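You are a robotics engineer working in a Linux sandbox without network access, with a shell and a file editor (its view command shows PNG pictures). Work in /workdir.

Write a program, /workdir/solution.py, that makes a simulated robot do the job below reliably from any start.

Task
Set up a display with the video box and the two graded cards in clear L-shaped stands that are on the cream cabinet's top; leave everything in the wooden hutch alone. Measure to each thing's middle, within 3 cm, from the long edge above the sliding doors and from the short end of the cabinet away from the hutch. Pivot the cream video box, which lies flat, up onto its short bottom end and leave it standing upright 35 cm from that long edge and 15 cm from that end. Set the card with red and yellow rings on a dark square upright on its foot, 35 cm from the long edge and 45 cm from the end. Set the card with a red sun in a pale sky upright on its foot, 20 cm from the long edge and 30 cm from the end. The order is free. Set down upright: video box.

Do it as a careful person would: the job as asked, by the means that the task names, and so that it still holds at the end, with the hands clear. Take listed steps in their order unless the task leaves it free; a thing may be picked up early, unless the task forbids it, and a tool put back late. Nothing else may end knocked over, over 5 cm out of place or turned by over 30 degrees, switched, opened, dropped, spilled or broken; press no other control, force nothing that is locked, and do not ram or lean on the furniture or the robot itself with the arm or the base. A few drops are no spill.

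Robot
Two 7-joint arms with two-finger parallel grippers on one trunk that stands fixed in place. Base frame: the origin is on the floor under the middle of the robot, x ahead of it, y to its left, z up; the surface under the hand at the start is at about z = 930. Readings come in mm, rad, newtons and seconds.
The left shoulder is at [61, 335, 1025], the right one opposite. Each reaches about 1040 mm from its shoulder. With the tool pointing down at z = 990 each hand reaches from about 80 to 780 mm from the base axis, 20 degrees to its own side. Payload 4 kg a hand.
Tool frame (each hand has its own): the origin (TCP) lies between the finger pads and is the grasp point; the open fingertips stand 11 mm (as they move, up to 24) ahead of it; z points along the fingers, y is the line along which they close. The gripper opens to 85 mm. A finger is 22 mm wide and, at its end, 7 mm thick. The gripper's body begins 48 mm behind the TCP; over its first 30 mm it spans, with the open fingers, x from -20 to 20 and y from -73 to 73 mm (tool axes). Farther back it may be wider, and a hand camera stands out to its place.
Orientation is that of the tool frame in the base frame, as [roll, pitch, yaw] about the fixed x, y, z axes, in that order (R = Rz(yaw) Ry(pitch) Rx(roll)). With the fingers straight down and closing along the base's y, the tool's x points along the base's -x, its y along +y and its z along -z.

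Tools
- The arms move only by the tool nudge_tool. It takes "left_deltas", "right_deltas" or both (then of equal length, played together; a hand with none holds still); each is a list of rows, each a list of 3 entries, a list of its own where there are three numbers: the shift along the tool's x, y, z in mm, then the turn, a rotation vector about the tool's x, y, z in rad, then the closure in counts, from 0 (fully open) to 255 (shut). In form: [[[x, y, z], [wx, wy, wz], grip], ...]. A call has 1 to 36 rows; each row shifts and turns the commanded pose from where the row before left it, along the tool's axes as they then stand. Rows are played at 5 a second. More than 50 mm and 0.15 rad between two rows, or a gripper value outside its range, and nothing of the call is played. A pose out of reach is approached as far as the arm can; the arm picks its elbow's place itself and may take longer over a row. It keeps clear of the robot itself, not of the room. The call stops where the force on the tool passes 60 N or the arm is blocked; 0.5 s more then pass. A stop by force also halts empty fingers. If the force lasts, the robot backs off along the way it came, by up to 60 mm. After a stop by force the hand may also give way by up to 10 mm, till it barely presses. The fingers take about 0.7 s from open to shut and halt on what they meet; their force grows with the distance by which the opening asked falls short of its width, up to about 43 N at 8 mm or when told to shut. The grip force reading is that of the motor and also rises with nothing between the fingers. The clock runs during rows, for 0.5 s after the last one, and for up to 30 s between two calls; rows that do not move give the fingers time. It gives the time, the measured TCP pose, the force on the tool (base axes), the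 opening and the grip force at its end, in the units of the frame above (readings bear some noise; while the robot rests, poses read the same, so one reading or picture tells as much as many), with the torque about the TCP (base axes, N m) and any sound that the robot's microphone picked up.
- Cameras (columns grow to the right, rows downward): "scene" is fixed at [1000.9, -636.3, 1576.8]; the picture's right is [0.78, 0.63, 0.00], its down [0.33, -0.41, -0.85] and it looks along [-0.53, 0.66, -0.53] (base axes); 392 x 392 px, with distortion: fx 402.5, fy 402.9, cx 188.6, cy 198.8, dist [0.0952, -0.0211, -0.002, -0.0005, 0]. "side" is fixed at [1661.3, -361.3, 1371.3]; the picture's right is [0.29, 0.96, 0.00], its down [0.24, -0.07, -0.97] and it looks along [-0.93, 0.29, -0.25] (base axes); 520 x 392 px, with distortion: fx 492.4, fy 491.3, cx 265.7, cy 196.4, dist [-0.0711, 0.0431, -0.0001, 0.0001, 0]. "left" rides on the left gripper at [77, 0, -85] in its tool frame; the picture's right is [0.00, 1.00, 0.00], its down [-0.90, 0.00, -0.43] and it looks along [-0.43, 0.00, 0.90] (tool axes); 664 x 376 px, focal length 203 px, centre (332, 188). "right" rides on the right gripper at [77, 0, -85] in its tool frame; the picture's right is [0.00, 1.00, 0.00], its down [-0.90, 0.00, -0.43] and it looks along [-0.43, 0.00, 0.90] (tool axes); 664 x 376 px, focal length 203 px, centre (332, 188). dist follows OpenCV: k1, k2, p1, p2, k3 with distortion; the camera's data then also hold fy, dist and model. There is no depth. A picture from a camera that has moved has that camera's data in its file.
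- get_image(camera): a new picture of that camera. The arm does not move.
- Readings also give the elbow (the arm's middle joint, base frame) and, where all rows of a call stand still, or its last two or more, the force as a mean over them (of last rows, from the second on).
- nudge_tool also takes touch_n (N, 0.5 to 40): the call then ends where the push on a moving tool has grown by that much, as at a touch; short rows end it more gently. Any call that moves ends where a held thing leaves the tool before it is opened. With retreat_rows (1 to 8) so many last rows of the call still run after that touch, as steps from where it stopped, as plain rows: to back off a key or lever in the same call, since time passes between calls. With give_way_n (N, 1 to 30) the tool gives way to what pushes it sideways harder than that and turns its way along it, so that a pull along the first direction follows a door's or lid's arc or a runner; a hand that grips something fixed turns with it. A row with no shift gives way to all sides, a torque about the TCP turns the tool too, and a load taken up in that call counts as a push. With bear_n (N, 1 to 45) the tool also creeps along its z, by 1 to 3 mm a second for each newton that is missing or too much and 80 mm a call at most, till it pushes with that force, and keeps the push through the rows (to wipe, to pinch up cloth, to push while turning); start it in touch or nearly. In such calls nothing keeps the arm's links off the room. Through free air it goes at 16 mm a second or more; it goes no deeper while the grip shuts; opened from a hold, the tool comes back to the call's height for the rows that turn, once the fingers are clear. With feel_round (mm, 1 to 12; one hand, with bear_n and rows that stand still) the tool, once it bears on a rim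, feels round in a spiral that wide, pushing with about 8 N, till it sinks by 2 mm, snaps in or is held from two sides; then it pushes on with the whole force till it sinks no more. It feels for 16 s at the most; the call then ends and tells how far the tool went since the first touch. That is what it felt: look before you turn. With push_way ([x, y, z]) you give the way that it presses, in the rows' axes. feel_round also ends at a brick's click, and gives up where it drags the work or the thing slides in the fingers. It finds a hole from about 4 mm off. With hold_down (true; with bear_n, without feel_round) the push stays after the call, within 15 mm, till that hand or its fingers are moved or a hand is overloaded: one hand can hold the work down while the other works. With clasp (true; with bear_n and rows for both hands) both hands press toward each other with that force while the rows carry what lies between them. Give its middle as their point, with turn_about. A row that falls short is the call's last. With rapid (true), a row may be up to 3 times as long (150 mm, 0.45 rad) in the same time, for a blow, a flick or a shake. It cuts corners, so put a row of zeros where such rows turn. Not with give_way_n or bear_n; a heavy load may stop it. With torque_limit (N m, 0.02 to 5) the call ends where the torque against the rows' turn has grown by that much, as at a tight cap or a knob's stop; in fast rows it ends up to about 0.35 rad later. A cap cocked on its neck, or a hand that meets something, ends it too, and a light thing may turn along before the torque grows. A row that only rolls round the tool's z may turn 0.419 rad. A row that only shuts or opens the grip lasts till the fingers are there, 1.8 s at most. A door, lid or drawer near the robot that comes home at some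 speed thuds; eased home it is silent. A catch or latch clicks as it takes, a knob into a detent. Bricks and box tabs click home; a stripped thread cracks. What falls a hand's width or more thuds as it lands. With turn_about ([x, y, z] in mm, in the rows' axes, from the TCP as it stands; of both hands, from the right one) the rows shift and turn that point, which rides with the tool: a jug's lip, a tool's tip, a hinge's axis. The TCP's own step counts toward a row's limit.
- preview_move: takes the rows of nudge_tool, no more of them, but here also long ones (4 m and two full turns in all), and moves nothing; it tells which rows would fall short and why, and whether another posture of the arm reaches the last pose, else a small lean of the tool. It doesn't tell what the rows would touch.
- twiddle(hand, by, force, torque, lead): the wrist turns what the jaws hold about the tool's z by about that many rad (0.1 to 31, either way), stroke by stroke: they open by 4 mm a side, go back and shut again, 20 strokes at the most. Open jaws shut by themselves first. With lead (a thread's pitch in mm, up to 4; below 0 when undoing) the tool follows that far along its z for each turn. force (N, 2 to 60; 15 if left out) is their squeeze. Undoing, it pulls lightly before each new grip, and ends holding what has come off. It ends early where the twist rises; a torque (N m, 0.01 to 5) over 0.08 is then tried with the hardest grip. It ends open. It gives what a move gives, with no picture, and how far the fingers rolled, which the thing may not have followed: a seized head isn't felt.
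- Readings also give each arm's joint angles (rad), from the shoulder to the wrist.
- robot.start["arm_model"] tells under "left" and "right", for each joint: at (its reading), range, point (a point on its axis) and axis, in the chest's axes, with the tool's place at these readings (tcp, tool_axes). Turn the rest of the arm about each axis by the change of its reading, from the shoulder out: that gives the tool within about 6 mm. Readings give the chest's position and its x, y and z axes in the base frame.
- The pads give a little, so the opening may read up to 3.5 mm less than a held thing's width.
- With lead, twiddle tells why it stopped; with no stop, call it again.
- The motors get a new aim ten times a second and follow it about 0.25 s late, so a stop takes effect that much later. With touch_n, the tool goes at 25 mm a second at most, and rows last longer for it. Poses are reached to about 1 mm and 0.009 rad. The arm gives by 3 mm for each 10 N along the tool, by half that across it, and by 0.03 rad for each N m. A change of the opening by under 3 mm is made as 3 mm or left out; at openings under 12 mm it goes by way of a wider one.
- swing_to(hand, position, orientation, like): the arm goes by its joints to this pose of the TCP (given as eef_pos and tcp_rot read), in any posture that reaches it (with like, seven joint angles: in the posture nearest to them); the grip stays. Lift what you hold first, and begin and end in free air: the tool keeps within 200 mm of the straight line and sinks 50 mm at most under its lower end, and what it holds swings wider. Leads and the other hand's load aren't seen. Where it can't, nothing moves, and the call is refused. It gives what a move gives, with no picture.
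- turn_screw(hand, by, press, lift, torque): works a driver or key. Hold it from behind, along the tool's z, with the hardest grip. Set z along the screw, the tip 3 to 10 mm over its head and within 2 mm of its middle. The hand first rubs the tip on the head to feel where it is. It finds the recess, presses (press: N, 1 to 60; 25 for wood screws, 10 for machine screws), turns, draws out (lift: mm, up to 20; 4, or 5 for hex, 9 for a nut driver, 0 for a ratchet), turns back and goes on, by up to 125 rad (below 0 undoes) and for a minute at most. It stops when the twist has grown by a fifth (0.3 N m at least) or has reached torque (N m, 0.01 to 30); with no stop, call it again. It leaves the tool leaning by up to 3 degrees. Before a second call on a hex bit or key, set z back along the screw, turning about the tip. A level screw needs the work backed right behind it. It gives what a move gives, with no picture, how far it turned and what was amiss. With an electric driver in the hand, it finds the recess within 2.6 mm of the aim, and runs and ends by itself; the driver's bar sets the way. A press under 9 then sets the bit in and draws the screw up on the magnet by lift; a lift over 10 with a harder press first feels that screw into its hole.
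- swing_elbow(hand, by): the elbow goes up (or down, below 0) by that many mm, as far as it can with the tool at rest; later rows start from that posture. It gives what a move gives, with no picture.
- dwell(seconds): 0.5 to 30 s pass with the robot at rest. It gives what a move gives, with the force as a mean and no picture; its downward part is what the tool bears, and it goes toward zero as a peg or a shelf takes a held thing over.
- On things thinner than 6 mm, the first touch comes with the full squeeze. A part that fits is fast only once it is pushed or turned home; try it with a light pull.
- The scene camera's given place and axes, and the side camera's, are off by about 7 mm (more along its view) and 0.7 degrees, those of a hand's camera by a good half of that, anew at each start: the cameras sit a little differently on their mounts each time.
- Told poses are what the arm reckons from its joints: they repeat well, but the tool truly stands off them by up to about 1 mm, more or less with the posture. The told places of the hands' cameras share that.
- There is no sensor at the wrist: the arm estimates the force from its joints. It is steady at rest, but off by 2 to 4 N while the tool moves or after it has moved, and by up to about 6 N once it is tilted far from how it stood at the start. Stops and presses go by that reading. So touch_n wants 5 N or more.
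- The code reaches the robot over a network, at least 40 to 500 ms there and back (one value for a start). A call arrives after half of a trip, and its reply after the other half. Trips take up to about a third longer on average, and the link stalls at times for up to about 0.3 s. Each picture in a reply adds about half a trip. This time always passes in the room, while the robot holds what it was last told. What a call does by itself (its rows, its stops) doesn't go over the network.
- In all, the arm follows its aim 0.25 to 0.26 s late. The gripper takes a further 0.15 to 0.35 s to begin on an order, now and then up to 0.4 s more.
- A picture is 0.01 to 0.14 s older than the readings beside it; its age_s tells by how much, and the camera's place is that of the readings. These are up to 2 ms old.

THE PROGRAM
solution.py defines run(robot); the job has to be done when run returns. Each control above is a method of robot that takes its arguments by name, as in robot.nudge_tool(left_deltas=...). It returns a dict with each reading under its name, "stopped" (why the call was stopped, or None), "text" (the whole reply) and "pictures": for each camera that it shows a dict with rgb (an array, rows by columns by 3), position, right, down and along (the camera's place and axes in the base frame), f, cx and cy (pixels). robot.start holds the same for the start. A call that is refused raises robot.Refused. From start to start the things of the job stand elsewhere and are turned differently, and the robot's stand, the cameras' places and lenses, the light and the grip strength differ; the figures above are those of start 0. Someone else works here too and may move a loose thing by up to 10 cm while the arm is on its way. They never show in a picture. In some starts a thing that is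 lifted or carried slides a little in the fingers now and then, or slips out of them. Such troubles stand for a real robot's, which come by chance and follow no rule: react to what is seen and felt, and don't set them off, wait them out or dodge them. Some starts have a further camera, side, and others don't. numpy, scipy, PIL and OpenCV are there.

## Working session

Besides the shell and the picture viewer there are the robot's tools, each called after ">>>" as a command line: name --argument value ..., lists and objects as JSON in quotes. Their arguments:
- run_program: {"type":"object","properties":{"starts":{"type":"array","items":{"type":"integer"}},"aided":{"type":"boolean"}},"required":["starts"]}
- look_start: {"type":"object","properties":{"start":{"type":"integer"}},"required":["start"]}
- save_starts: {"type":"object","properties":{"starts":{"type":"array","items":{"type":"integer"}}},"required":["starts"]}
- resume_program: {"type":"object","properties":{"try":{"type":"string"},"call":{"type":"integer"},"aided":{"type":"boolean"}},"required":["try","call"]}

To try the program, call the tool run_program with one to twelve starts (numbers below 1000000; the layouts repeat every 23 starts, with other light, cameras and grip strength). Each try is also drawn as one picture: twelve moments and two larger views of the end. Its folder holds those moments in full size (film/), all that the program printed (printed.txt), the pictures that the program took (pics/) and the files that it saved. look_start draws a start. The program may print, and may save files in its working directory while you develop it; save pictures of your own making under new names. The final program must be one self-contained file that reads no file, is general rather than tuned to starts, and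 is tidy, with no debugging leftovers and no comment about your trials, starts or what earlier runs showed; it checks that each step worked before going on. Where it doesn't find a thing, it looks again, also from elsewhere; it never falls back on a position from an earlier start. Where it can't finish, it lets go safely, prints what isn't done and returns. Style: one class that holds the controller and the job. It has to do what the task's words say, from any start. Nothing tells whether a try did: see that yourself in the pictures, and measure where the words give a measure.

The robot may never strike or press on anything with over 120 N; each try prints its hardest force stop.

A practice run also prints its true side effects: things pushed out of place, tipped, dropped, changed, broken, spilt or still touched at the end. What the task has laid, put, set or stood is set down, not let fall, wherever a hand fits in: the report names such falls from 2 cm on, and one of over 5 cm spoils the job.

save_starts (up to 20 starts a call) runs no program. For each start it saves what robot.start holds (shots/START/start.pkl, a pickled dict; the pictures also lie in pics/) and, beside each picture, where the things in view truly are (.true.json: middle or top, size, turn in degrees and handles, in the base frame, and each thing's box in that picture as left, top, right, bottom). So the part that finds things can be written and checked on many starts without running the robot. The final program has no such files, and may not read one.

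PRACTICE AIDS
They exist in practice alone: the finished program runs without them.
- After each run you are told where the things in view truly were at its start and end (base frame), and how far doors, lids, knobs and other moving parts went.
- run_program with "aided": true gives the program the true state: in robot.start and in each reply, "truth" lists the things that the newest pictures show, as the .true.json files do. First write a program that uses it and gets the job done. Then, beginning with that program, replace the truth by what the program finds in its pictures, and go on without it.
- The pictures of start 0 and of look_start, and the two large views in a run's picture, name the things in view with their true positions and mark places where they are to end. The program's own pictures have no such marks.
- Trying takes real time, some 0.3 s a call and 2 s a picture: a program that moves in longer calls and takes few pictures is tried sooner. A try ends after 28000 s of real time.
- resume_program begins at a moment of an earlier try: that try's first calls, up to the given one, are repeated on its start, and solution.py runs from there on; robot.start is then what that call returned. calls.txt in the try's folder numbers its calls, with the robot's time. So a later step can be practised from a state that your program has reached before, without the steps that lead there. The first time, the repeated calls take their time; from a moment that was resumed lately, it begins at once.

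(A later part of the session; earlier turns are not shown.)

>>> run_program --starts '[500,501,502,503,504,505,506,507,508,509,510,511]' --aided false

```text
start 500: the program ran to its end; ended at 453 s after 170 calls; force stops 0; side effects: none; picture: runs/016_start500/film.png
truly, at the start (base frame, mm): video box middle [360.0, -120.0, 943.0], turned -90.0 degrees; cream cabinet top top [575.0, -20.0, 930.0], turned -90.0 degrees; graded trading card middle [417.0, 178.0, 999.0], turned 26.0 degrees; graded trading card middle [786.0, 82.0, 999.0], turned -168.0 degrees; paperback book middle [438.0, 473.0, 1064.0], turned 0.0 degrees; paperback book middle [443.0, 496.0, 1064.0], turned 0.0 degrees; paperback book middle [442.0, 519.0, 1064.0], turned 0.0 degrees; paperback book middle [436.0, 543.0, 1064.0], turned 0.0 degrees; compact disc case middle [460.0, 550.0, 1280.0], turned -91.0 degrees; compact disc case middle [460.0, 550.0, 1291.0], turned -87.0 degrees; paperback book middle [439.0, 568.0, 1064.0], turned 0.0 degrees; compact disc case middle [460.0, 550.0, 1301.0], turned -92.0 degrees; compact disc case middle [460.0, 550.0, 1311.0], turned -93.0 degrees; paperback book middle [437.0, 591.0, 1064.0], turned 0.0 degrees; paperback book middle [440.0, 616.0, 1064.0], turned 0.0 degrees; paperback book middle [442.0, 639.0, 1064.0], turned 0.0 degrees
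truly, at the end (base frame, mm): video box middle [648.0, -149.0, 1025.0], turned -30.0 degrees; cream cabinet top top [575.0, -20.0, 930.0], turned -90.0 degrees; graded trading card middle [649.0, 153.0, 999.0], turned 26.0 degrees; graded trading card middle [499.0, 4.0, 999.0], turned -167.0 degrees; compact disc case middle [460.0, 550.0, 1301.0], turned -92.0 degrees; compact disc case middle [460.0, 550.0, 1291.0], turned -87.0 degrees; compact disc case middle [460.0, 550.0, 1311.0], turned -93.0 degrees; compact disc case middle [460.0, 550.0, 1280.0], turned -91.0 degrees; paperback book middle [438.0, 473.0, 1064.0], turned 0.0 degrees; paperback book middle [443.0, 496.0, 1064.0], turned 0.0 degrees; paperback book middle [442.0, 519.0, 1064.0], turned 0.0 degrees; paperback book middle [436.0, 543.0, 1064.0], turned 0.0 degrees; paperback book middle [439.0, 568.0, 1064.0], turned 0.0 degrees; paperback book middle [437.0, 591.0, 1064.0], turned 0.0 degrees

start 501: the program ran to its end; ended at 374 s after 154 calls; force stops 0; side effects: none; picture: runs/016_start501/film.png
truly, at the start (base frame, mm): video box middle [410.0, -170.0, 943.0], turned -90.0 degrees; cream cabinet top top [625.0, -70.0, 930.0], turned -90.0 degrees; graded trading card middle [522.0, 172.0, 999.0], turned 12.0 degrees; graded trading card middle [834.0, -23.0, 999.0], turned 129.0 degrees; paperback book middle [488.0, 423.0, 1064.0], turned 0.0 degrees; paperback book middle [493.0, 446.0, 1064.0], turned 0.0 degrees; paperback book middle [492.0, 469.0, 1064.0], turned 0.0 degrees; paperback book middle [486.0, 493.0, 1064.0], turned 0.0 degrees; paperback book middle [489.0, 518.0, 1064.0], turned 0.0 degrees; paperback book middle [487.0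, 541.0, 1064.0], turned 0.0 degrees
truly, at the end (base frame, mm): video box middle [696.0, -199.0, 1025.0], turned -51.0 degrees; cream cabinet top top [625.0, -70.0, 930.0], turned -90.0 degrees; graded trading card middle [699.0, 98.0, 999.0], turned 12.0 degrees; graded trading card middle [547.0, -50.0, 999.0], turned 128.0 degrees; compact disc case middle [510.0, 500.0, 1301.0], turned -92.0 degrees; compact disc case middle [510.0, 500.0, 1291.0], turned -87.0 degrees; compact disc case middle [510.0, 500.0, 1311.0], turned -93.0 degrees; compact disc case middle [510.0, 500.0, 1280.0], turned -91.0 degrees; paperback book middle [488.0, 423.0, 1064.0], turned 0.0 degrees; paperback book middle [493.0, 446.0, 1064.0], turned 0.0 degrees; paperback book middle [492.0, 469.0, 1064.0], turned 0.0 degrees; paperback book middle [486.0, 493.0, 1064.0], turned 0.0 degrees; paperback book middle [489.0, 518.0, 1064.0], turned 0.0 degrees; paperback book middle [487.0, 541.0, 1064.0], turned 0.0 degrees; paperback book middle [490.0, 566.0, 1064.0], turned 0.0 degrees

start 502: the program ran to its end; ended at 427 s after 174 calls; force stops 0; side effects: none; picture: runs/016_start502/film.png
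truly, at the start (base frame, mm): video box middle [360.0, -120.0, 943.0], turned -90.0 degrees; cream cabinet top top [575.0, -20.0, 930.0], turned -90.0 degrees; graded trading card middle [535.0, 110.0, 999.0], turned -10.0 degrees; graded trading card middle [598.0, -25.0, 999.0], turned -72.0 degrees; paperback book middle [438.0, 473.0, 1064.0], turned 0.0 degrees; paperback book middle [443.0, 496.0, 1064.0], turned 0.0 degrees; paperback book middle [442.0, 519.0, 1064.0], turned 0.0 degrees; compact disc case middle [460.0, 550.0, 1280.0], turned -91.0 degrees; compact disc case middle [460.0, 550.0, 1291.0], turned -87.0 degrees; compact disc case middle [460.0, 550.0, 1301.0], turned -92.0 degrees; compact disc case middle [460.0, 550.0, 1311.0], turned -93.0 degrees; paperback book middle [436.0, 543.0, 1064.0], turned 0.0 degrees
truly, at the end (base frame, mm): video box middle [633.0, -152.0, 1025.0], turned -11.0 degrees; cream cabinet top top [575.0, -20.0, 930.0], turned -90.0 degrees; graded trading card middle [648.0, 145.0, 999.0], turned -9.0 degrees; graded trading card middle [493.0, -2.0, 999.0], turned -71.0 degrees; compact disc case middle [460.0, 550.0, 1301.0], turned -92.0 degrees; compact disc case middle [460.0, 550.0, 1291.0], turned -87.0 degrees; compact disc case middle [460.0, 550.0, 1311.0], turned -93.0 degrees; compact disc case middle [460.0, 550.0, 1280.0], turned -91.0 degrees; paperback book middle [438.0, 473.0, 1064.0], turned 0.0 degrees; paperback book middle [443.0, 496.0, 1064.0], turned 0.0 degrees; paperback book middle [442.0, 519.0, 1064.0], turned 0.0 degrees; paperback book middle [436.0, 543.0, 1064.0], turned 0.0 degrees; paperback book middle [439.0, 568.0, 1064.0], turned 0.0 degrees; paperback book middle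 [437.0, 591.0, 1064.0], turned 0.0 degrees

start 503: the program ran to its end; ended at 765 s after 286 calls; force stops 0; side effects: none; picture: runs/016_start503/film.png
truly, at the start (base frame, mm): video box middle [360.0, -120.0, 943.0], turned -90.0 degrees; cream cabinet top top [575.0, -20.0, 930.0], turned -90.0 degrees; graded trading card middle [544.0, 120.0, 999.0], turned 145.0 degrees; graded trading card middle [704.0, 11.0, 999.0], turned -159.0 degrees; paperback book middle [438.0, 473.0, 1064.0], turned 0.0 degrees; paperback book middle [443.0, 496.0, 1064.0], turned 0.0 degrees; paperback book middle [442.0, 519.0, 1064.0], turned 0.0 degrees; paperback book middle [436.0, 543.0, 1064.0], turned 0.0 degrees; paperback book middle [439.0, 568.0, 1064.0], turned 0.0 degrees; compact disc case middle [460.0, 550.0, 1280.0], turned -91.0 degrees; compact disc case middle [460.0, 550.0, 1291.0], turned -87.0 degrees; compact disc case middle [460.0, 550.0, 1301.0], turned -92.0 degrees; paperback book middle [437.0, 591.0, 1064.0], turned 0.0 degrees; compact disc case middle [460.0, 550.0, 1311.0], turned -93.0 degrees; trinket box middle [756.0, 280.0, 960.0], turned 0.0 degrees; paperback book middle [440.0, 616.0, 1064.0], turned 0.0 degrees
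truly, at the end (base frame, mm): video box middle [641.0, -149.0, 1025.0], turned -49.0 degrees; cream cabinet top top [575.0, -20.0, 930.0], turned -90.0 degrees; graded trading card middle [647.0, 144.0, 999.0], turned 145.0 degrees; graded trading card middle [498.0, -6.0, 999.0], turned 142.0 degrees; compact disc case middle [460.0, 550.0, 1301.0], turned -92.0 degrees; compact disc case middle [460.0, 550.0, 1291.0], turned -87.0 degrees; compact disc case middle [460.0, 550.0, 1311.0], turned -93.0 degrees; compact disc case middle [460.0, 550.0, 1280.0], turned -91.0 degrees; paperback book middle [438.0, 473.0, 1064.0], turned 0.0 degrees; paperback book middle [443.0, 496.0, 1064.0], turned 0.0 degrees; paperback book middle [442.0, 519.0, 1064.0], turned 0.0 degrees; paperback book middle [436.0, 543.0, 1064.0], turned 0.0 degrees; paperback book middle [439.0, 568.0, 1064.0], turned 0.0 degrees; paperback book middle [437.0, 591.0, 1064.0], turned 0.0 degrees

start 504: the program ran to its end; ended at 463 s after 185 calls; force stops 0; side effects: vhs case broken; picture: runs/016_start504/film.png
truly, at the start (base frame, mm): video box middle [360.0, -120.0, 943.0], turned -90.0 degrees; cream cabinet top top [575.0, -20.0, 930.0], turned -90.0 degrees; graded trading card middle [521.0, 91.0, 999.0], turned 33.0 degrees; graded trading card middle [721.0, 9.0, 999.0], turned -63.0 degrees; paperback book middle [438.0, 473.0, 1064.0], turned 0.0 degrees; paperback book middle [443.0, 496.0, 1064.0], turned 0.0 degrees; paperback book middle [442.0, 519.0, 1064.0], turned 0.0 degrees; paperback book middle [436.0, 543.0, 1064.0], turned 0.0 degrees; compact disc case middle [460.0, 550.0, 1280.0], turned -91.0 degrees; compact disc case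 middle [460.0, 550.0, 1291.0], turned -87.0 degrees; compact disc case middle [460.0, 550.0, 1301.0], turned -92.0 degrees
truly, at the end (base frame, mm): video box middle [653.0, -146.0, 1025.0], turned -50.0 degrees; cream cabinet top top [575.0, -20.0, 930.0], turned -90.0 degrees; graded trading card middle [648.0, 155.0, 999.0], turned 31.0 degrees; graded trading card middle [501.0, 8.0, 999.0], turned -43.0 degrees; compact disc case middle [460.0, 550.0, 1301.0], turned -92.0 degrees; compact disc case middle [460.0, 550.0, 1291.0], turned -87.0 degrees; compact disc case middle [460.0, 550.0, 1311.0], turned -93.0 degrees; compact disc case middle [460.0, 550.0, 1280.0], turned -91.0 degrees; paperback book middle [438.0, 473.0, 1064.0], turned 0.0 degrees; paperback book middle [443.0, 496.0, 1064.0], turned 0.0 degrees; paperback book middle [442.0, 519.0, 1064.0], turned 0.0 degrees; paperback book middle [436.0, 543.0, 1064.0], turned 0.0 degrees; paperback book middle [439.0, 568.0, 1064.0], turned 0.0 degrees; paperback book middle [437.0, 591.0, 1064.0], turned 0.0 degrees

start 505: the program ran to its end; ended at 690 s after 249 calls; force stops 0; side effects: vhs case broken; picture: runs/016_start505/film.png
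truly, at the start (base frame, mm): video box middle [360.0, -170.0, 943.0], turned -90.0 degrees; cream cabinet top top [575.0, -70.0, 930.0], turned -90.0 degrees; graded trading card middle [415.0, 75.0, 999.0], turned -44.0 degrees; graded trading card middle [621.0, -39.0, 999.0], turned 49.0 degrees; paperback book middle [438.0, 423.0, 1064.0], turned 0.0 degrees; paperback book middle [443.0, 446.0, 1064.0], turned 0.0 degrees; paperback book middle [442.0, 469.0, 1064.0], turned 0.0 degrees; compact disc case middle [460.0, 500.0, 1280.0], turned -91.0 degrees; compact disc case middle [460.0, 500.0, 1291.0], turned -87.0 degrees; paperback book middle [436.0, 493.0, 1064.0], turned 0.0 degrees; compact disc case middle [460.0, 500.0, 1301.0], turned -92.0 degrees; compact disc case middle [460.0, 500.0, 1311.0], turned -93.0 degrees; paperback book middle [439.0, 518.0, 1064.0], turned 0.0 degrees; paperback book middle [437.0, 541.0, 1064.0], turned 0.0 degrees; paperback book middle [440.0, 566.0, 1064.0], turned 0.0 degrees
truly, at the end (base frame, mm): video box middle [643.0, -190.0, 1025.0], turned -49.0 degrees; cream cabinet top top [575.0, -70.0, 930.0], turned -90.0 degrees; graded trading card middle [643.0, 105.0, 999.0], turned 16.0 degrees; graded trading card middle [493.0, -48.0, 999.0], turned 50.0 degrees; compact disc case middle [460.0, 500.0, 1301.0], turned -92.0 degrees; compact disc case middle [460.0, 500.0, 1291.0], turned -87.0 degrees; compact disc case middle [460.0, 500.0, 1311.0], turned -93.0 degrees; compact disc case middle [460.0, 500.0, 1280.0], turned -91.0 degrees; paperback book middle [442.0, 469.0, 1064.0], turned 0.0 degrees; paperback book middle [436.0, 493.0, 1064.0], turned 0.0 degrees; paperback book middle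 [439.0, 518.0, 1064.0], turned 0.0 degrees; paperback book middle [437.0, 541.0, 1064.0], turned 0.0 degrees; paperback book middle [440.0, 566.0, 1064.0], turned 0.0 degrees; paperback book middle [442.0, 589.0, 1064.0], turned 0.0 degrees

start 506: the program ran to its end; ended at 390 s after 144 calls; force stops 0; side effects: none; picture: runs/016_start506/film.png
truly, at the start (base frame, mm): video box middle [360.0, -170.0, 943.0], turned -90.0 degrees; cream cabinet top top [575.0, -70.0, 930.0], turned -90.0 degrees; graded trading card middle [339.0, 73.0, 999.0], turned 85.0 degrees; graded trading card middle [739.0, -44.0, 999.0], turned 163.0 degrees; paperback book middle [438.0, 423.0, 1064.0], turned 0.0 degrees; paperback book middle [443.0, 446.0, 1064.0], turned 0.0 degrees; paperback book middle [442.0, 469.0, 1064.0], turned 0.0 degrees; compact disc case middle [460.0, 500.0, 1280.0], turned -91.0 degrees; compact disc case middle [460.0, 500.0, 1291.0], turned -87.0 degrees; paperback book middle [436.0, 493.0, 1064.0], turned 0.0 degrees; compact disc case middle [460.0, 500.0, 1301.0], turned -92.0 degrees; compact disc case middle [460.0, 500.0, 1311.0], turned -93.0 degrees
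truly, at the end (base frame, mm): video box middle [649.0, -203.0, 1025.0], turned -30.0 degrees; cream cabinet top top [575.0, -70.0, 930.0], turned -90.0 degrees; graded trading card middle [650.0, 92.0, 999.0], turned 85.0 degrees; graded trading card middle [499.0, -50.0, 999.0], turned 164.0 degrees; compact disc case middle [460.0, 500.0, 1301.0], turned -92.0 degrees; compact disc case middle [460.0, 500.0, 1291.0], turned -87.0 degrees; compact disc case middle [460.0, 500.0, 1311.0], turned -93.0 degrees; compact disc case middle [460.0, 500.0, 1280.0], turned -91.0 degrees; paperback book middle [438.0, 423.0, 1064.0], turned 0.0 degrees; paperback book middle [443.0, 446.0, 1064.0], turned 0.0 degrees; paperback book middle [442.0, 469.0, 1064.0], turned 0.0 degrees; paperback book middle [436.0, 493.0, 1064.0], turned 0.0 degrees; paperback book middle [439.0, 518.0, 1064.0], turned 0.0 degrees; paperback book middle [437.0, 541.0, 1064.0], turned 0.0 degrees; paperback book middle [440.0, 566.0, 1064.0], turned 0.0 degrees; paperback book middle [442.0, 589.0, 1064.0], turned 0.0 degrees

start 507: the program ran to its end; ended at 1032 s after 401 calls; force stops 0; side effects: none; picture: runs/016_start507/film.png
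truly, at the start (base frame, mm): video box middle [410.0, -120.0, 943.0], turned -90.0 degrees; cream cabinet top top [625.0, -20.0, 930.0], turned -90.0 degrees; graded trading card middle [405.0, 167.0, 999.0], turned 5.0 degrees; graded trading card middle [712.0, 26.0, 999.0], turned -124.0 degrees; paperback book middle [488.0, 473.0, 1064.0], turned 0.0 degrees; paperback book middle [493.0, 496.0, 1064.0], turned 0.0 degrees; paperback book middle [492.0, 519.0, 1064.0], turned 0.0 degrees; paperback book middle [486.0, 543.0, 1064.0], turned 0.0 degrees; paperback book middle [489.0, 568.0, 1064.0], turned 0.0 degrees; compact disc case middle [510.0, 550.0, 1280.0], turned -91.0 degrees; compact disc case middle [510.0, 550.0, 1291.0], turned -87.0 degrees; compact disc case middle [510.0, 550.0, 1301.0], turned -92.0 degrees; compact disc case middle [510.0, 550.0, 1311.0], turned -93.0 degrees; paperback book middle [487.0, 591.0, 1064.0], turned 0.0 degrees; paperback book middle [490.0, 616.0, 1064.0], turned 0.0 degrees; paperback book middle [492.0, 639.0, 1064.0], turned 0.0 degrees
truly, at the end (base frame, mm): video box middle [695.0, -154.0, 1025.0], turned -111.0 degrees; cream cabinet top top [625.0, -20.0, 930.0], turned -90.0 degrees; graded trading card middle [699.0, 146.0, 999.0], turned 22.0 degrees; graded trading card middle [546.0, -7.0, 999.0], turned -125.0 degrees; compact disc case middle [510.0, 550.0, 1301.0], turned -92.0 degrees; compact disc case middle [510.0, 550.0, 1291.0], turned -87.0 degrees; compact disc case middle [510.0, 550.0, 1311.0], turned -93.0 degrees; compact disc case middle [510.0, 550.0, 1280.0], turned -91.0 degrees; paperback book middle [488.0, 473.0, 1064.0], turned 0.0 degrees; paperback book middle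 [493.0, 496.0, 1064.0], turned 0.0 degrees; paperback book middle [492.0, 519.0, 1064.0], turned 0.0 degrees; paperback book middle [486.0, 543.0, 1064.0], turned 0.0 degrees

start 508: the program ran to its end; ended at 358 s after 138 calls; force stops 0; side effects: none; picture: runs/016_start508/film.png
truly, at the start (base frame, mm): video box middle [360.0, -170.0, 943.0], turned -90.0 degrees; cream cabinet top top [575.0, -70.0, 930.0], turned -90.0 degrees; graded trading card middle [343.0, 141.0, 999.0], turned -90.0 degrees; graded trading card middle [771.0, -39.0, 999.0], turned 144.0 degrees; paperback book middle [438.0, 423.0, 1064.0], turned 0.0 degrees; paperback book middle [443.0, 446.0, 1064.0], turned 0.0 degrees; paperback book middle [442.0, 469.0, 1064.0], turned 0.0 degrees; paperback book middle [436.0, 493.0, 1064.0], turned 0.0 degrees; paperback book middle [439.0, 518.0, 1064.0], turned 0.0 degrees; compact disc case middle [460.0, 500.0, 1280.0], turned -91.0 degrees; compact disc case middle [460.0, 500.0, 1291.0], turned -87.0 degrees; compact disc case middle [460.0, 500.0, 1301.0], turned -92.0 degrees; compact disc case middle [460.0, 500.0, 1311.0], turned -93.0 degrees; paperback book middle [437.0, 541.0, 1064.0], turned 0.0 degrees; paperback book middle [440.0, 566.0, 1064.0], turned 0.0 degrees
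truly, at the end (base frame, mm): video box middle [639.0, -199.0, 1025.0], turned -30.0 degrees; cream cabinet top top [575.0, -70.0, 930.0], turned -90.0 degrees; graded trading card middle [648.0, 100.0, 999.0], turned -111.0 degrees; graded trading card middle [492.0, -53.0, 999.0], turned 147.0 degrees; compact disc case middle [460.0, 500.0, 1301.0], turned -92.0 degrees; compact disc case middle [460.0, 500.0, 1291.0], turned -87.0 degrees; compact disc case middle [460.0, 500.0, 1311.0], turned -93.0 degrees; compact disc case middle [460.0, 500.0, 1280.0], turned -91.0 degrees; paperback book middle [438.0, 423.0, 1064.0], turned 0.0 degrees; paperback book middle [443.0, 446.0, 1064.0], turned 0.0 degrees; paperback book middle [442.0, 469.0, 1064.0], turned 0.0 degrees; paperback book middle [436.0, 493.0, 1064.0], turned 0.0 degrees; paperback book middle [439.0, 518.0, 1064.0], turned 0.0 degrees; paperback book middle [437.0, 541.0, 1064.0], turned 0.0 degrees; paperback book middle [440.0, 566.0, 1064.0], turned 0.0 degrees; paperback book middle [442.0, 589.0, 1064.0], turned 0.0 degrees

start 509: the program ran to its end; ended at 390 s after 156 calls; force stops 0; side effects: none; picture: runs/016_start509/film.png
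truly, at the start (base frame, mm): video box middle [360.0, -120.0, 943.0], turned -90.0 degrees; cream cabinet top top [575.0, -20.0, 930.0], turned -90.0 degrees; graded trading card middle [382.0, 129.0, 999.0], turned 157.0 degrees; graded trading card middle [769.0, 225.0, 999.0], turned -47.0 degrees; paperback book middle [438.0, 473.0, 1064.0], turned 0.0 degrees; paperback book middle [443.0, 496.0, 1064.0], turned 0.0 degrees; paperback book middle [442.0, 519.0, 1064.0], turned 0.0 degrees; paperback book middle [436.0, 543.0, 1064.0], turned 0.0 degrees; compact disc case middle [460.0, 550.0, 1280.0], turned -91.0 degrees; compact disc case middle [460.0, 550.0, 1291.0], turned -87.0 degrees; compact disc case middle [460.0, 550.0, 1301.0], turned -92.0 degrees; compact disc case middle [460.0, 550.0, 1311.0], turned -93.0 degrees; paperback book middle [439.0, 568.0, 1064.0], turned 0.0 degrees
truly, at the end (base frame, mm): video box middle [651.0, -147.0, 1025.0], turned -29.0 degrees; cream cabinet top top [575.0, -20.0, 930.0], turned -90.0 degrees; graded trading card middle [647.0, 155.0, 999.0], turned 155.0 degrees; graded trading card middle [513.0, 6.0, 999.0], turned 1.0 degrees; compact disc case middle [460.0, 550.0, 1301.0], turned -92.0 degrees; compact disc case middle [460.0, 550.0, 1291.0], turned -87.0 degrees; compact disc case middle [460.0, 550.0, 1311.0], turned -93.0 degrees; compact disc case middle [460.0, 550.0, 1280.0], turned -91.0 degrees; paperback book middle [438.0, 473.0, 1064.0], turned 0.0 degrees; paperback book middle [443.0, 496.0, 1064.0], turned 0.0 degrees; paperback book middle [442.0, 519.0, 1064.0], turned 0.0 degrees; paperback book middle [436.0, 543.0, 1064.0], turned 0.0 degrees; paperback book middle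 [439.0, 568.0, 1064.0], turned 0.0 degrees; paperback book middle [437.0, 591.0, 1064.0], turned 0.0 degrees

start 510: the program ran to its end; ended at 386 s after 146 calls; force stops 0; side effects: none; picture: runs/016_start510/film.png
truly, at the start (base frame, mm): video box middle [360.0, -170.0, 943.0], turned -90.0 degrees; cream cabinet top top [575.0, -70.0, 930.0], turned -90.0 degrees; graded trading card middle [435.0, 112.0, 999.0], turned 114.0 degrees; graded trading card middle [812.0, 68.0, 999.0], turned 170.0 degrees; paperback book middle [438.0, 423.0, 1064.0], turned 0.0 degrees; paperback book middle [443.0, 446.0, 1064.0], turned 0.0 degrees; paperback book middle [442.0, 469.0, 1064.0], turned 0.0 degrees; paperback book middle [436.0, 493.0, 1064.0], turned 0.0 degrees; compact disc case middle [460.0, 500.0, 1280.0], turned -91.0 degrees; compact disc case middle [460.0, 500.0, 1291.0], turned -87.0 degrees; paperback book middle [439.0, 518.0, 1064.0], turned 0.0 degrees; compact disc case middle [460.0, 500.0, 1301.0], turned -92.0 degrees; compact disc case middle [460.0, 500.0, 1311.0], turned -93.0 degrees; paperback book middle [437.0, 541.0, 1064.0], turned 0.0 degrees; trinket box middle [800.0, 301.0, 960.0], turned 0.0 degrees
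truly, at the end (base frame, mm): video box middle [650.0, -196.0, 1025.0], turned -130.0 degrees; cream cabinet top top [575.0, -70.0, 930.0], turned -90.0 degrees; graded trading card middle [651.0, 103.0, 999.0], turned 116.0 degrees; graded trading card middle [496.0, -47.0, 999.0], turned 169.0 degrees; compact disc case middle [460.0, 500.0, 1301.0], turned -92.0 degrees; compact disc case middle [460.0, 500.0, 1291.0], turned -87.0 degrees; compact disc case middle [460.0, 500.0, 1311.0], turned -93.0 degrees; compact disc case middle [460.0, 500.0, 1280.0], turned -91.0 degrees; paperback book middle [438.0, 423.0, 1064.0], turned 0.0 degrees; paperback book middle [443.0, 446.0, 1064.0], turned 0.0 degrees; paperback book middle [442.0, 469.0, 1064.0], turned 0.0 degrees; paperback book middle [436.0, 493.0, 1064.0], turned 0.0 degrees; paperback book middle [439.0, 518.0, 1064.0], turned 0.0 degrees; paperback book middle [437.0, 541.0, 1064.0], turned 0.0 degrees; paperback book middle [440.0, 566.0, 1064.0], turned 0.0 degrees; paperback book middle [442.0, 589.0, 1064.0], turned 0.0 degrees

start 511: the program ran to its end; ended at 365 s after 141 calls; force stops 0; side effects: none; picture: runs/016_start511/film.png
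truly, at the start (base frame, mm): video box middle [410.0, -170.0, 943.0], turned -90.0 degrees; cream cabinet top top [625.0, -70.0, 930.0], turned -90.0 degrees; graded trading card middle [486.0, 95.0, 999.0], turned -90.0 degrees; graded trading card middle [828.0, -27.0, 999.0], turned 13.0 degrees; paperback book middle [488.0, 423.0, 1064.0], turned 0.0 degrees; paperback book middle [493.0, 446.0, 1064.0], turned 0.0 degrees; paperback book middle [492.0, 469.0, 1064.0], turned 0.0 degrees; paperback book middle [486.0, 493.0, 1064.0], turned 0.0 degrees; paperback book middle [489.0, 518.0, 1064.0], turned 0.0 degrees; compact disc case middle [510.0, 500.0, 1280.0], turned -91.0 degrees; compact disc case middle [510.0, 500.0, 1291.0], turned -87.0 degrees; compact disc case middle [510.0, 500.0, 1301.0], turned -92.0 degrees; paperback book middle [487.0, 541.0, 1064.0], turned 0.0 degrees; compact disc case middle [510.0, 500.0, 1311.0], turned -93.0 degrees; paperback book middle [490.0, 566.0, 1064.0], turned 0.0 degrees; paperback book middle [492.0, 589.0, 1064.0], turned 0.0 degrees
truly, at the end (base frame, mm): video box middle [697.0, -197.0, 1025.0], turned -70.0 degrees; cream cabinet top top [625.0, -70.0, 930.0], turned -90.0 degrees; graded trading card middle [695.0, 104.0, 999.0], turned -129.0 degrees; graded trading card middle [559.0, -49.0, 999.0], turned 10.0 degrees; compact disc case middle [510.0, 500.0, 1301.0], turned -92.0 degrees; compact disc case middle [510.0, 500.0, 1291.0], turned -87.0 degrees; compact disc case middle [510.0, 500.0, 1311.0], turned -93.0 degrees; compact disc case middle [510.0, 500.0, 1280.0], turned -91.0 degrees; paperback book middle [488.0, 423.0, 1064.0], turned 0.0 degrees; paperback book middle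 [493.0, 446.0, 1064.0], turned 0.0 degrees; paperback book middle [492.0, 469.0, 1064.0], turned 0.0 degrees; paperback book middle [486.0, 493.0, 1064.0], turned 0.0 degrees; paperback book middle [489.0, 518.0, 1064.0], turned 0.0 degrees; paperback book middle [487.0, 541.0, 1064.0], turned 0.0 degrees; paperback book middle [490.0, 566.0, 1064.0], turned 0.0 degrees
```

```bash
cd /workdir; ls runs/016_start504 runs/016_start504/film; ls runs/016_start504/pics | head; head -c 1500 runs/016_start504/calls.txt; echo; sed -n 36,90p runs/016_start504/calls.txt | cut -c1-220
```

```text
runs/016_start504:
calls.txt
film
film.png
pics
printed.txt
solution.py

runs/016_start504/film:
00_0s.png
01_22s.png
02_40s.png
03_65s.png
04_111s.png
05_139s.png
06_169s.png
07_201s.png
08_272s.png
09_337s.png
10_403s.png
11_463s.png
000_left.json
000_left.png
000_right.json
000_right.png
000_scene.json
000_scene.png
000_side.json
000_side.png
005_right.json
005_right.png
1 5.6 s swing_to
2 7.8 s swing_to
3 9.9 s swing_to
4 10.0 s get_image
5 15.4 s swing_to
6 17.4 s swing_to
7 17.6 s get_image
8 21.9 s get_image
9 22.1 s get_image
10 24.9 s swing_to
11 25.1 s get_image
12 27.7 s swing_to
13 29.7 s swing_to
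14 32.5 s swing_to
15 32.6 s get_image
16 35.3 s swing_to
17 37.9 s swing_to
18 40.3 s swing_to
19 40.5 s get_image
20 43.7 s swing_to
21 46.7 s swing_to
22 49.1 s swing_to
23 49.2 s get_image
24 52.5 s swing_to
25 55.6 s swing_to
26 58.7 s swing_to
27 58.8 s get_image
28 62.1 s swing_to
29 65.0 s swing_to
30 65.1 s get_image
31 97.8 s swing_to
32 100.5 s swing_to
33 103.1 s swing_to
34 105.7 s swing_to
35 108.5 s swing_to
36 111.0 s swing_to
37 114.0 s swing_to
38 114.1 s get_image
39 114.3 s get_image
40 118.2 s nudge_tool
41 121.8 s nudge_tool
42 121.9 s get_image
43 122.1 s get_image
44 126.5 s nudge_tool
45 126.6 s get_image
46 126.8 s get_image
47 131.4 s nudge_tool
48 138.9 s nudge_tool
49 141.9 s nudge_tool
50 143.3 s nudge_tool
51 144.8 s nudge_tool
52 147.8 s nudge_tool
53 149.9 s nudge_tool
54 150.0 s get_image
55 150.2 s get_image
56 156.4 s swing_to
57 158.5 s swing_to
58 158.6 s get_image
59 158.9 s get_image
60 162.3 s nudge_tool
61 163.9 s nudge_tool
62 164.0 s get_image
63 164.3 s get_image
64 169.3 s nudge_tool
65 169.4 s get_image
66 169.7 s get_image
67 173.4 s nudge_tool
68 176.0 s nudge_tool
69 178.6 s swing_to
70 181.1 s swing_to
71 181.2 s get_image
72 181.5 s get_image
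73 184.2 s swing_to
74 184.3 s get_image
75 187
36 111.0 s swing_to
37 114.0 s swing_to
38 114.1 s get_image
39 114.3 s get_image
40 118.2 s nudge_tool
41 121.8 s nudge_tool
42 121.9 s get_image
43 122.1 s get_image
44 126.5 s nudge_tool
45 126.6 s get_image
46 126.8 s get_image
47 131.4 s nudge_tool
48 138.9 s nudge_tool
49 141.9 s nudge_tool
50 143.3 s nudge_tool
51 144.8 s nudge_tool
52 147.8 s nudge_tool
53 149.9 s nudge_tool
54 150.0 s get_image
55 150.2 s get_image
56 156.4 s swing_to
57 158.5 s swing_to
58 158.6 s get_image
59 158.9 s get_image
60 162.3 s nudge_tool
61 163.9 s nudge_tool
62 164.0 s get_image
63 164.3 s get_image
64 169.3 s nudge_tool
65 169.4 s get_image
66 169.7 s get_image
67 173.4 s nudge_tool
68 176.0 s nudge_tool
69 178.6 s swing_to
70 181.1 s swing_to
71 181.2 s get_image
72 181.5 s get_image
73 184.2 s swing_to
74 184.3 s get_image
75 187.2 s swing_to
76 189.7 s swing_to
77 191.8 s swing_to
78 194.7 s swing_to
79 194.8 s get_image
80 197.0 s swing_to
81 199.0 s swing_to
82 201.2 s swing_to
83 201.3 s get_image
84 204.1 s swing_to
85 206.6 s swing_to
86 209.2 s swing_to
87 211.5 s swing_to
88 211.6 s get_image
89 214.5 s swing_to
90 217.2 s swing_to
```

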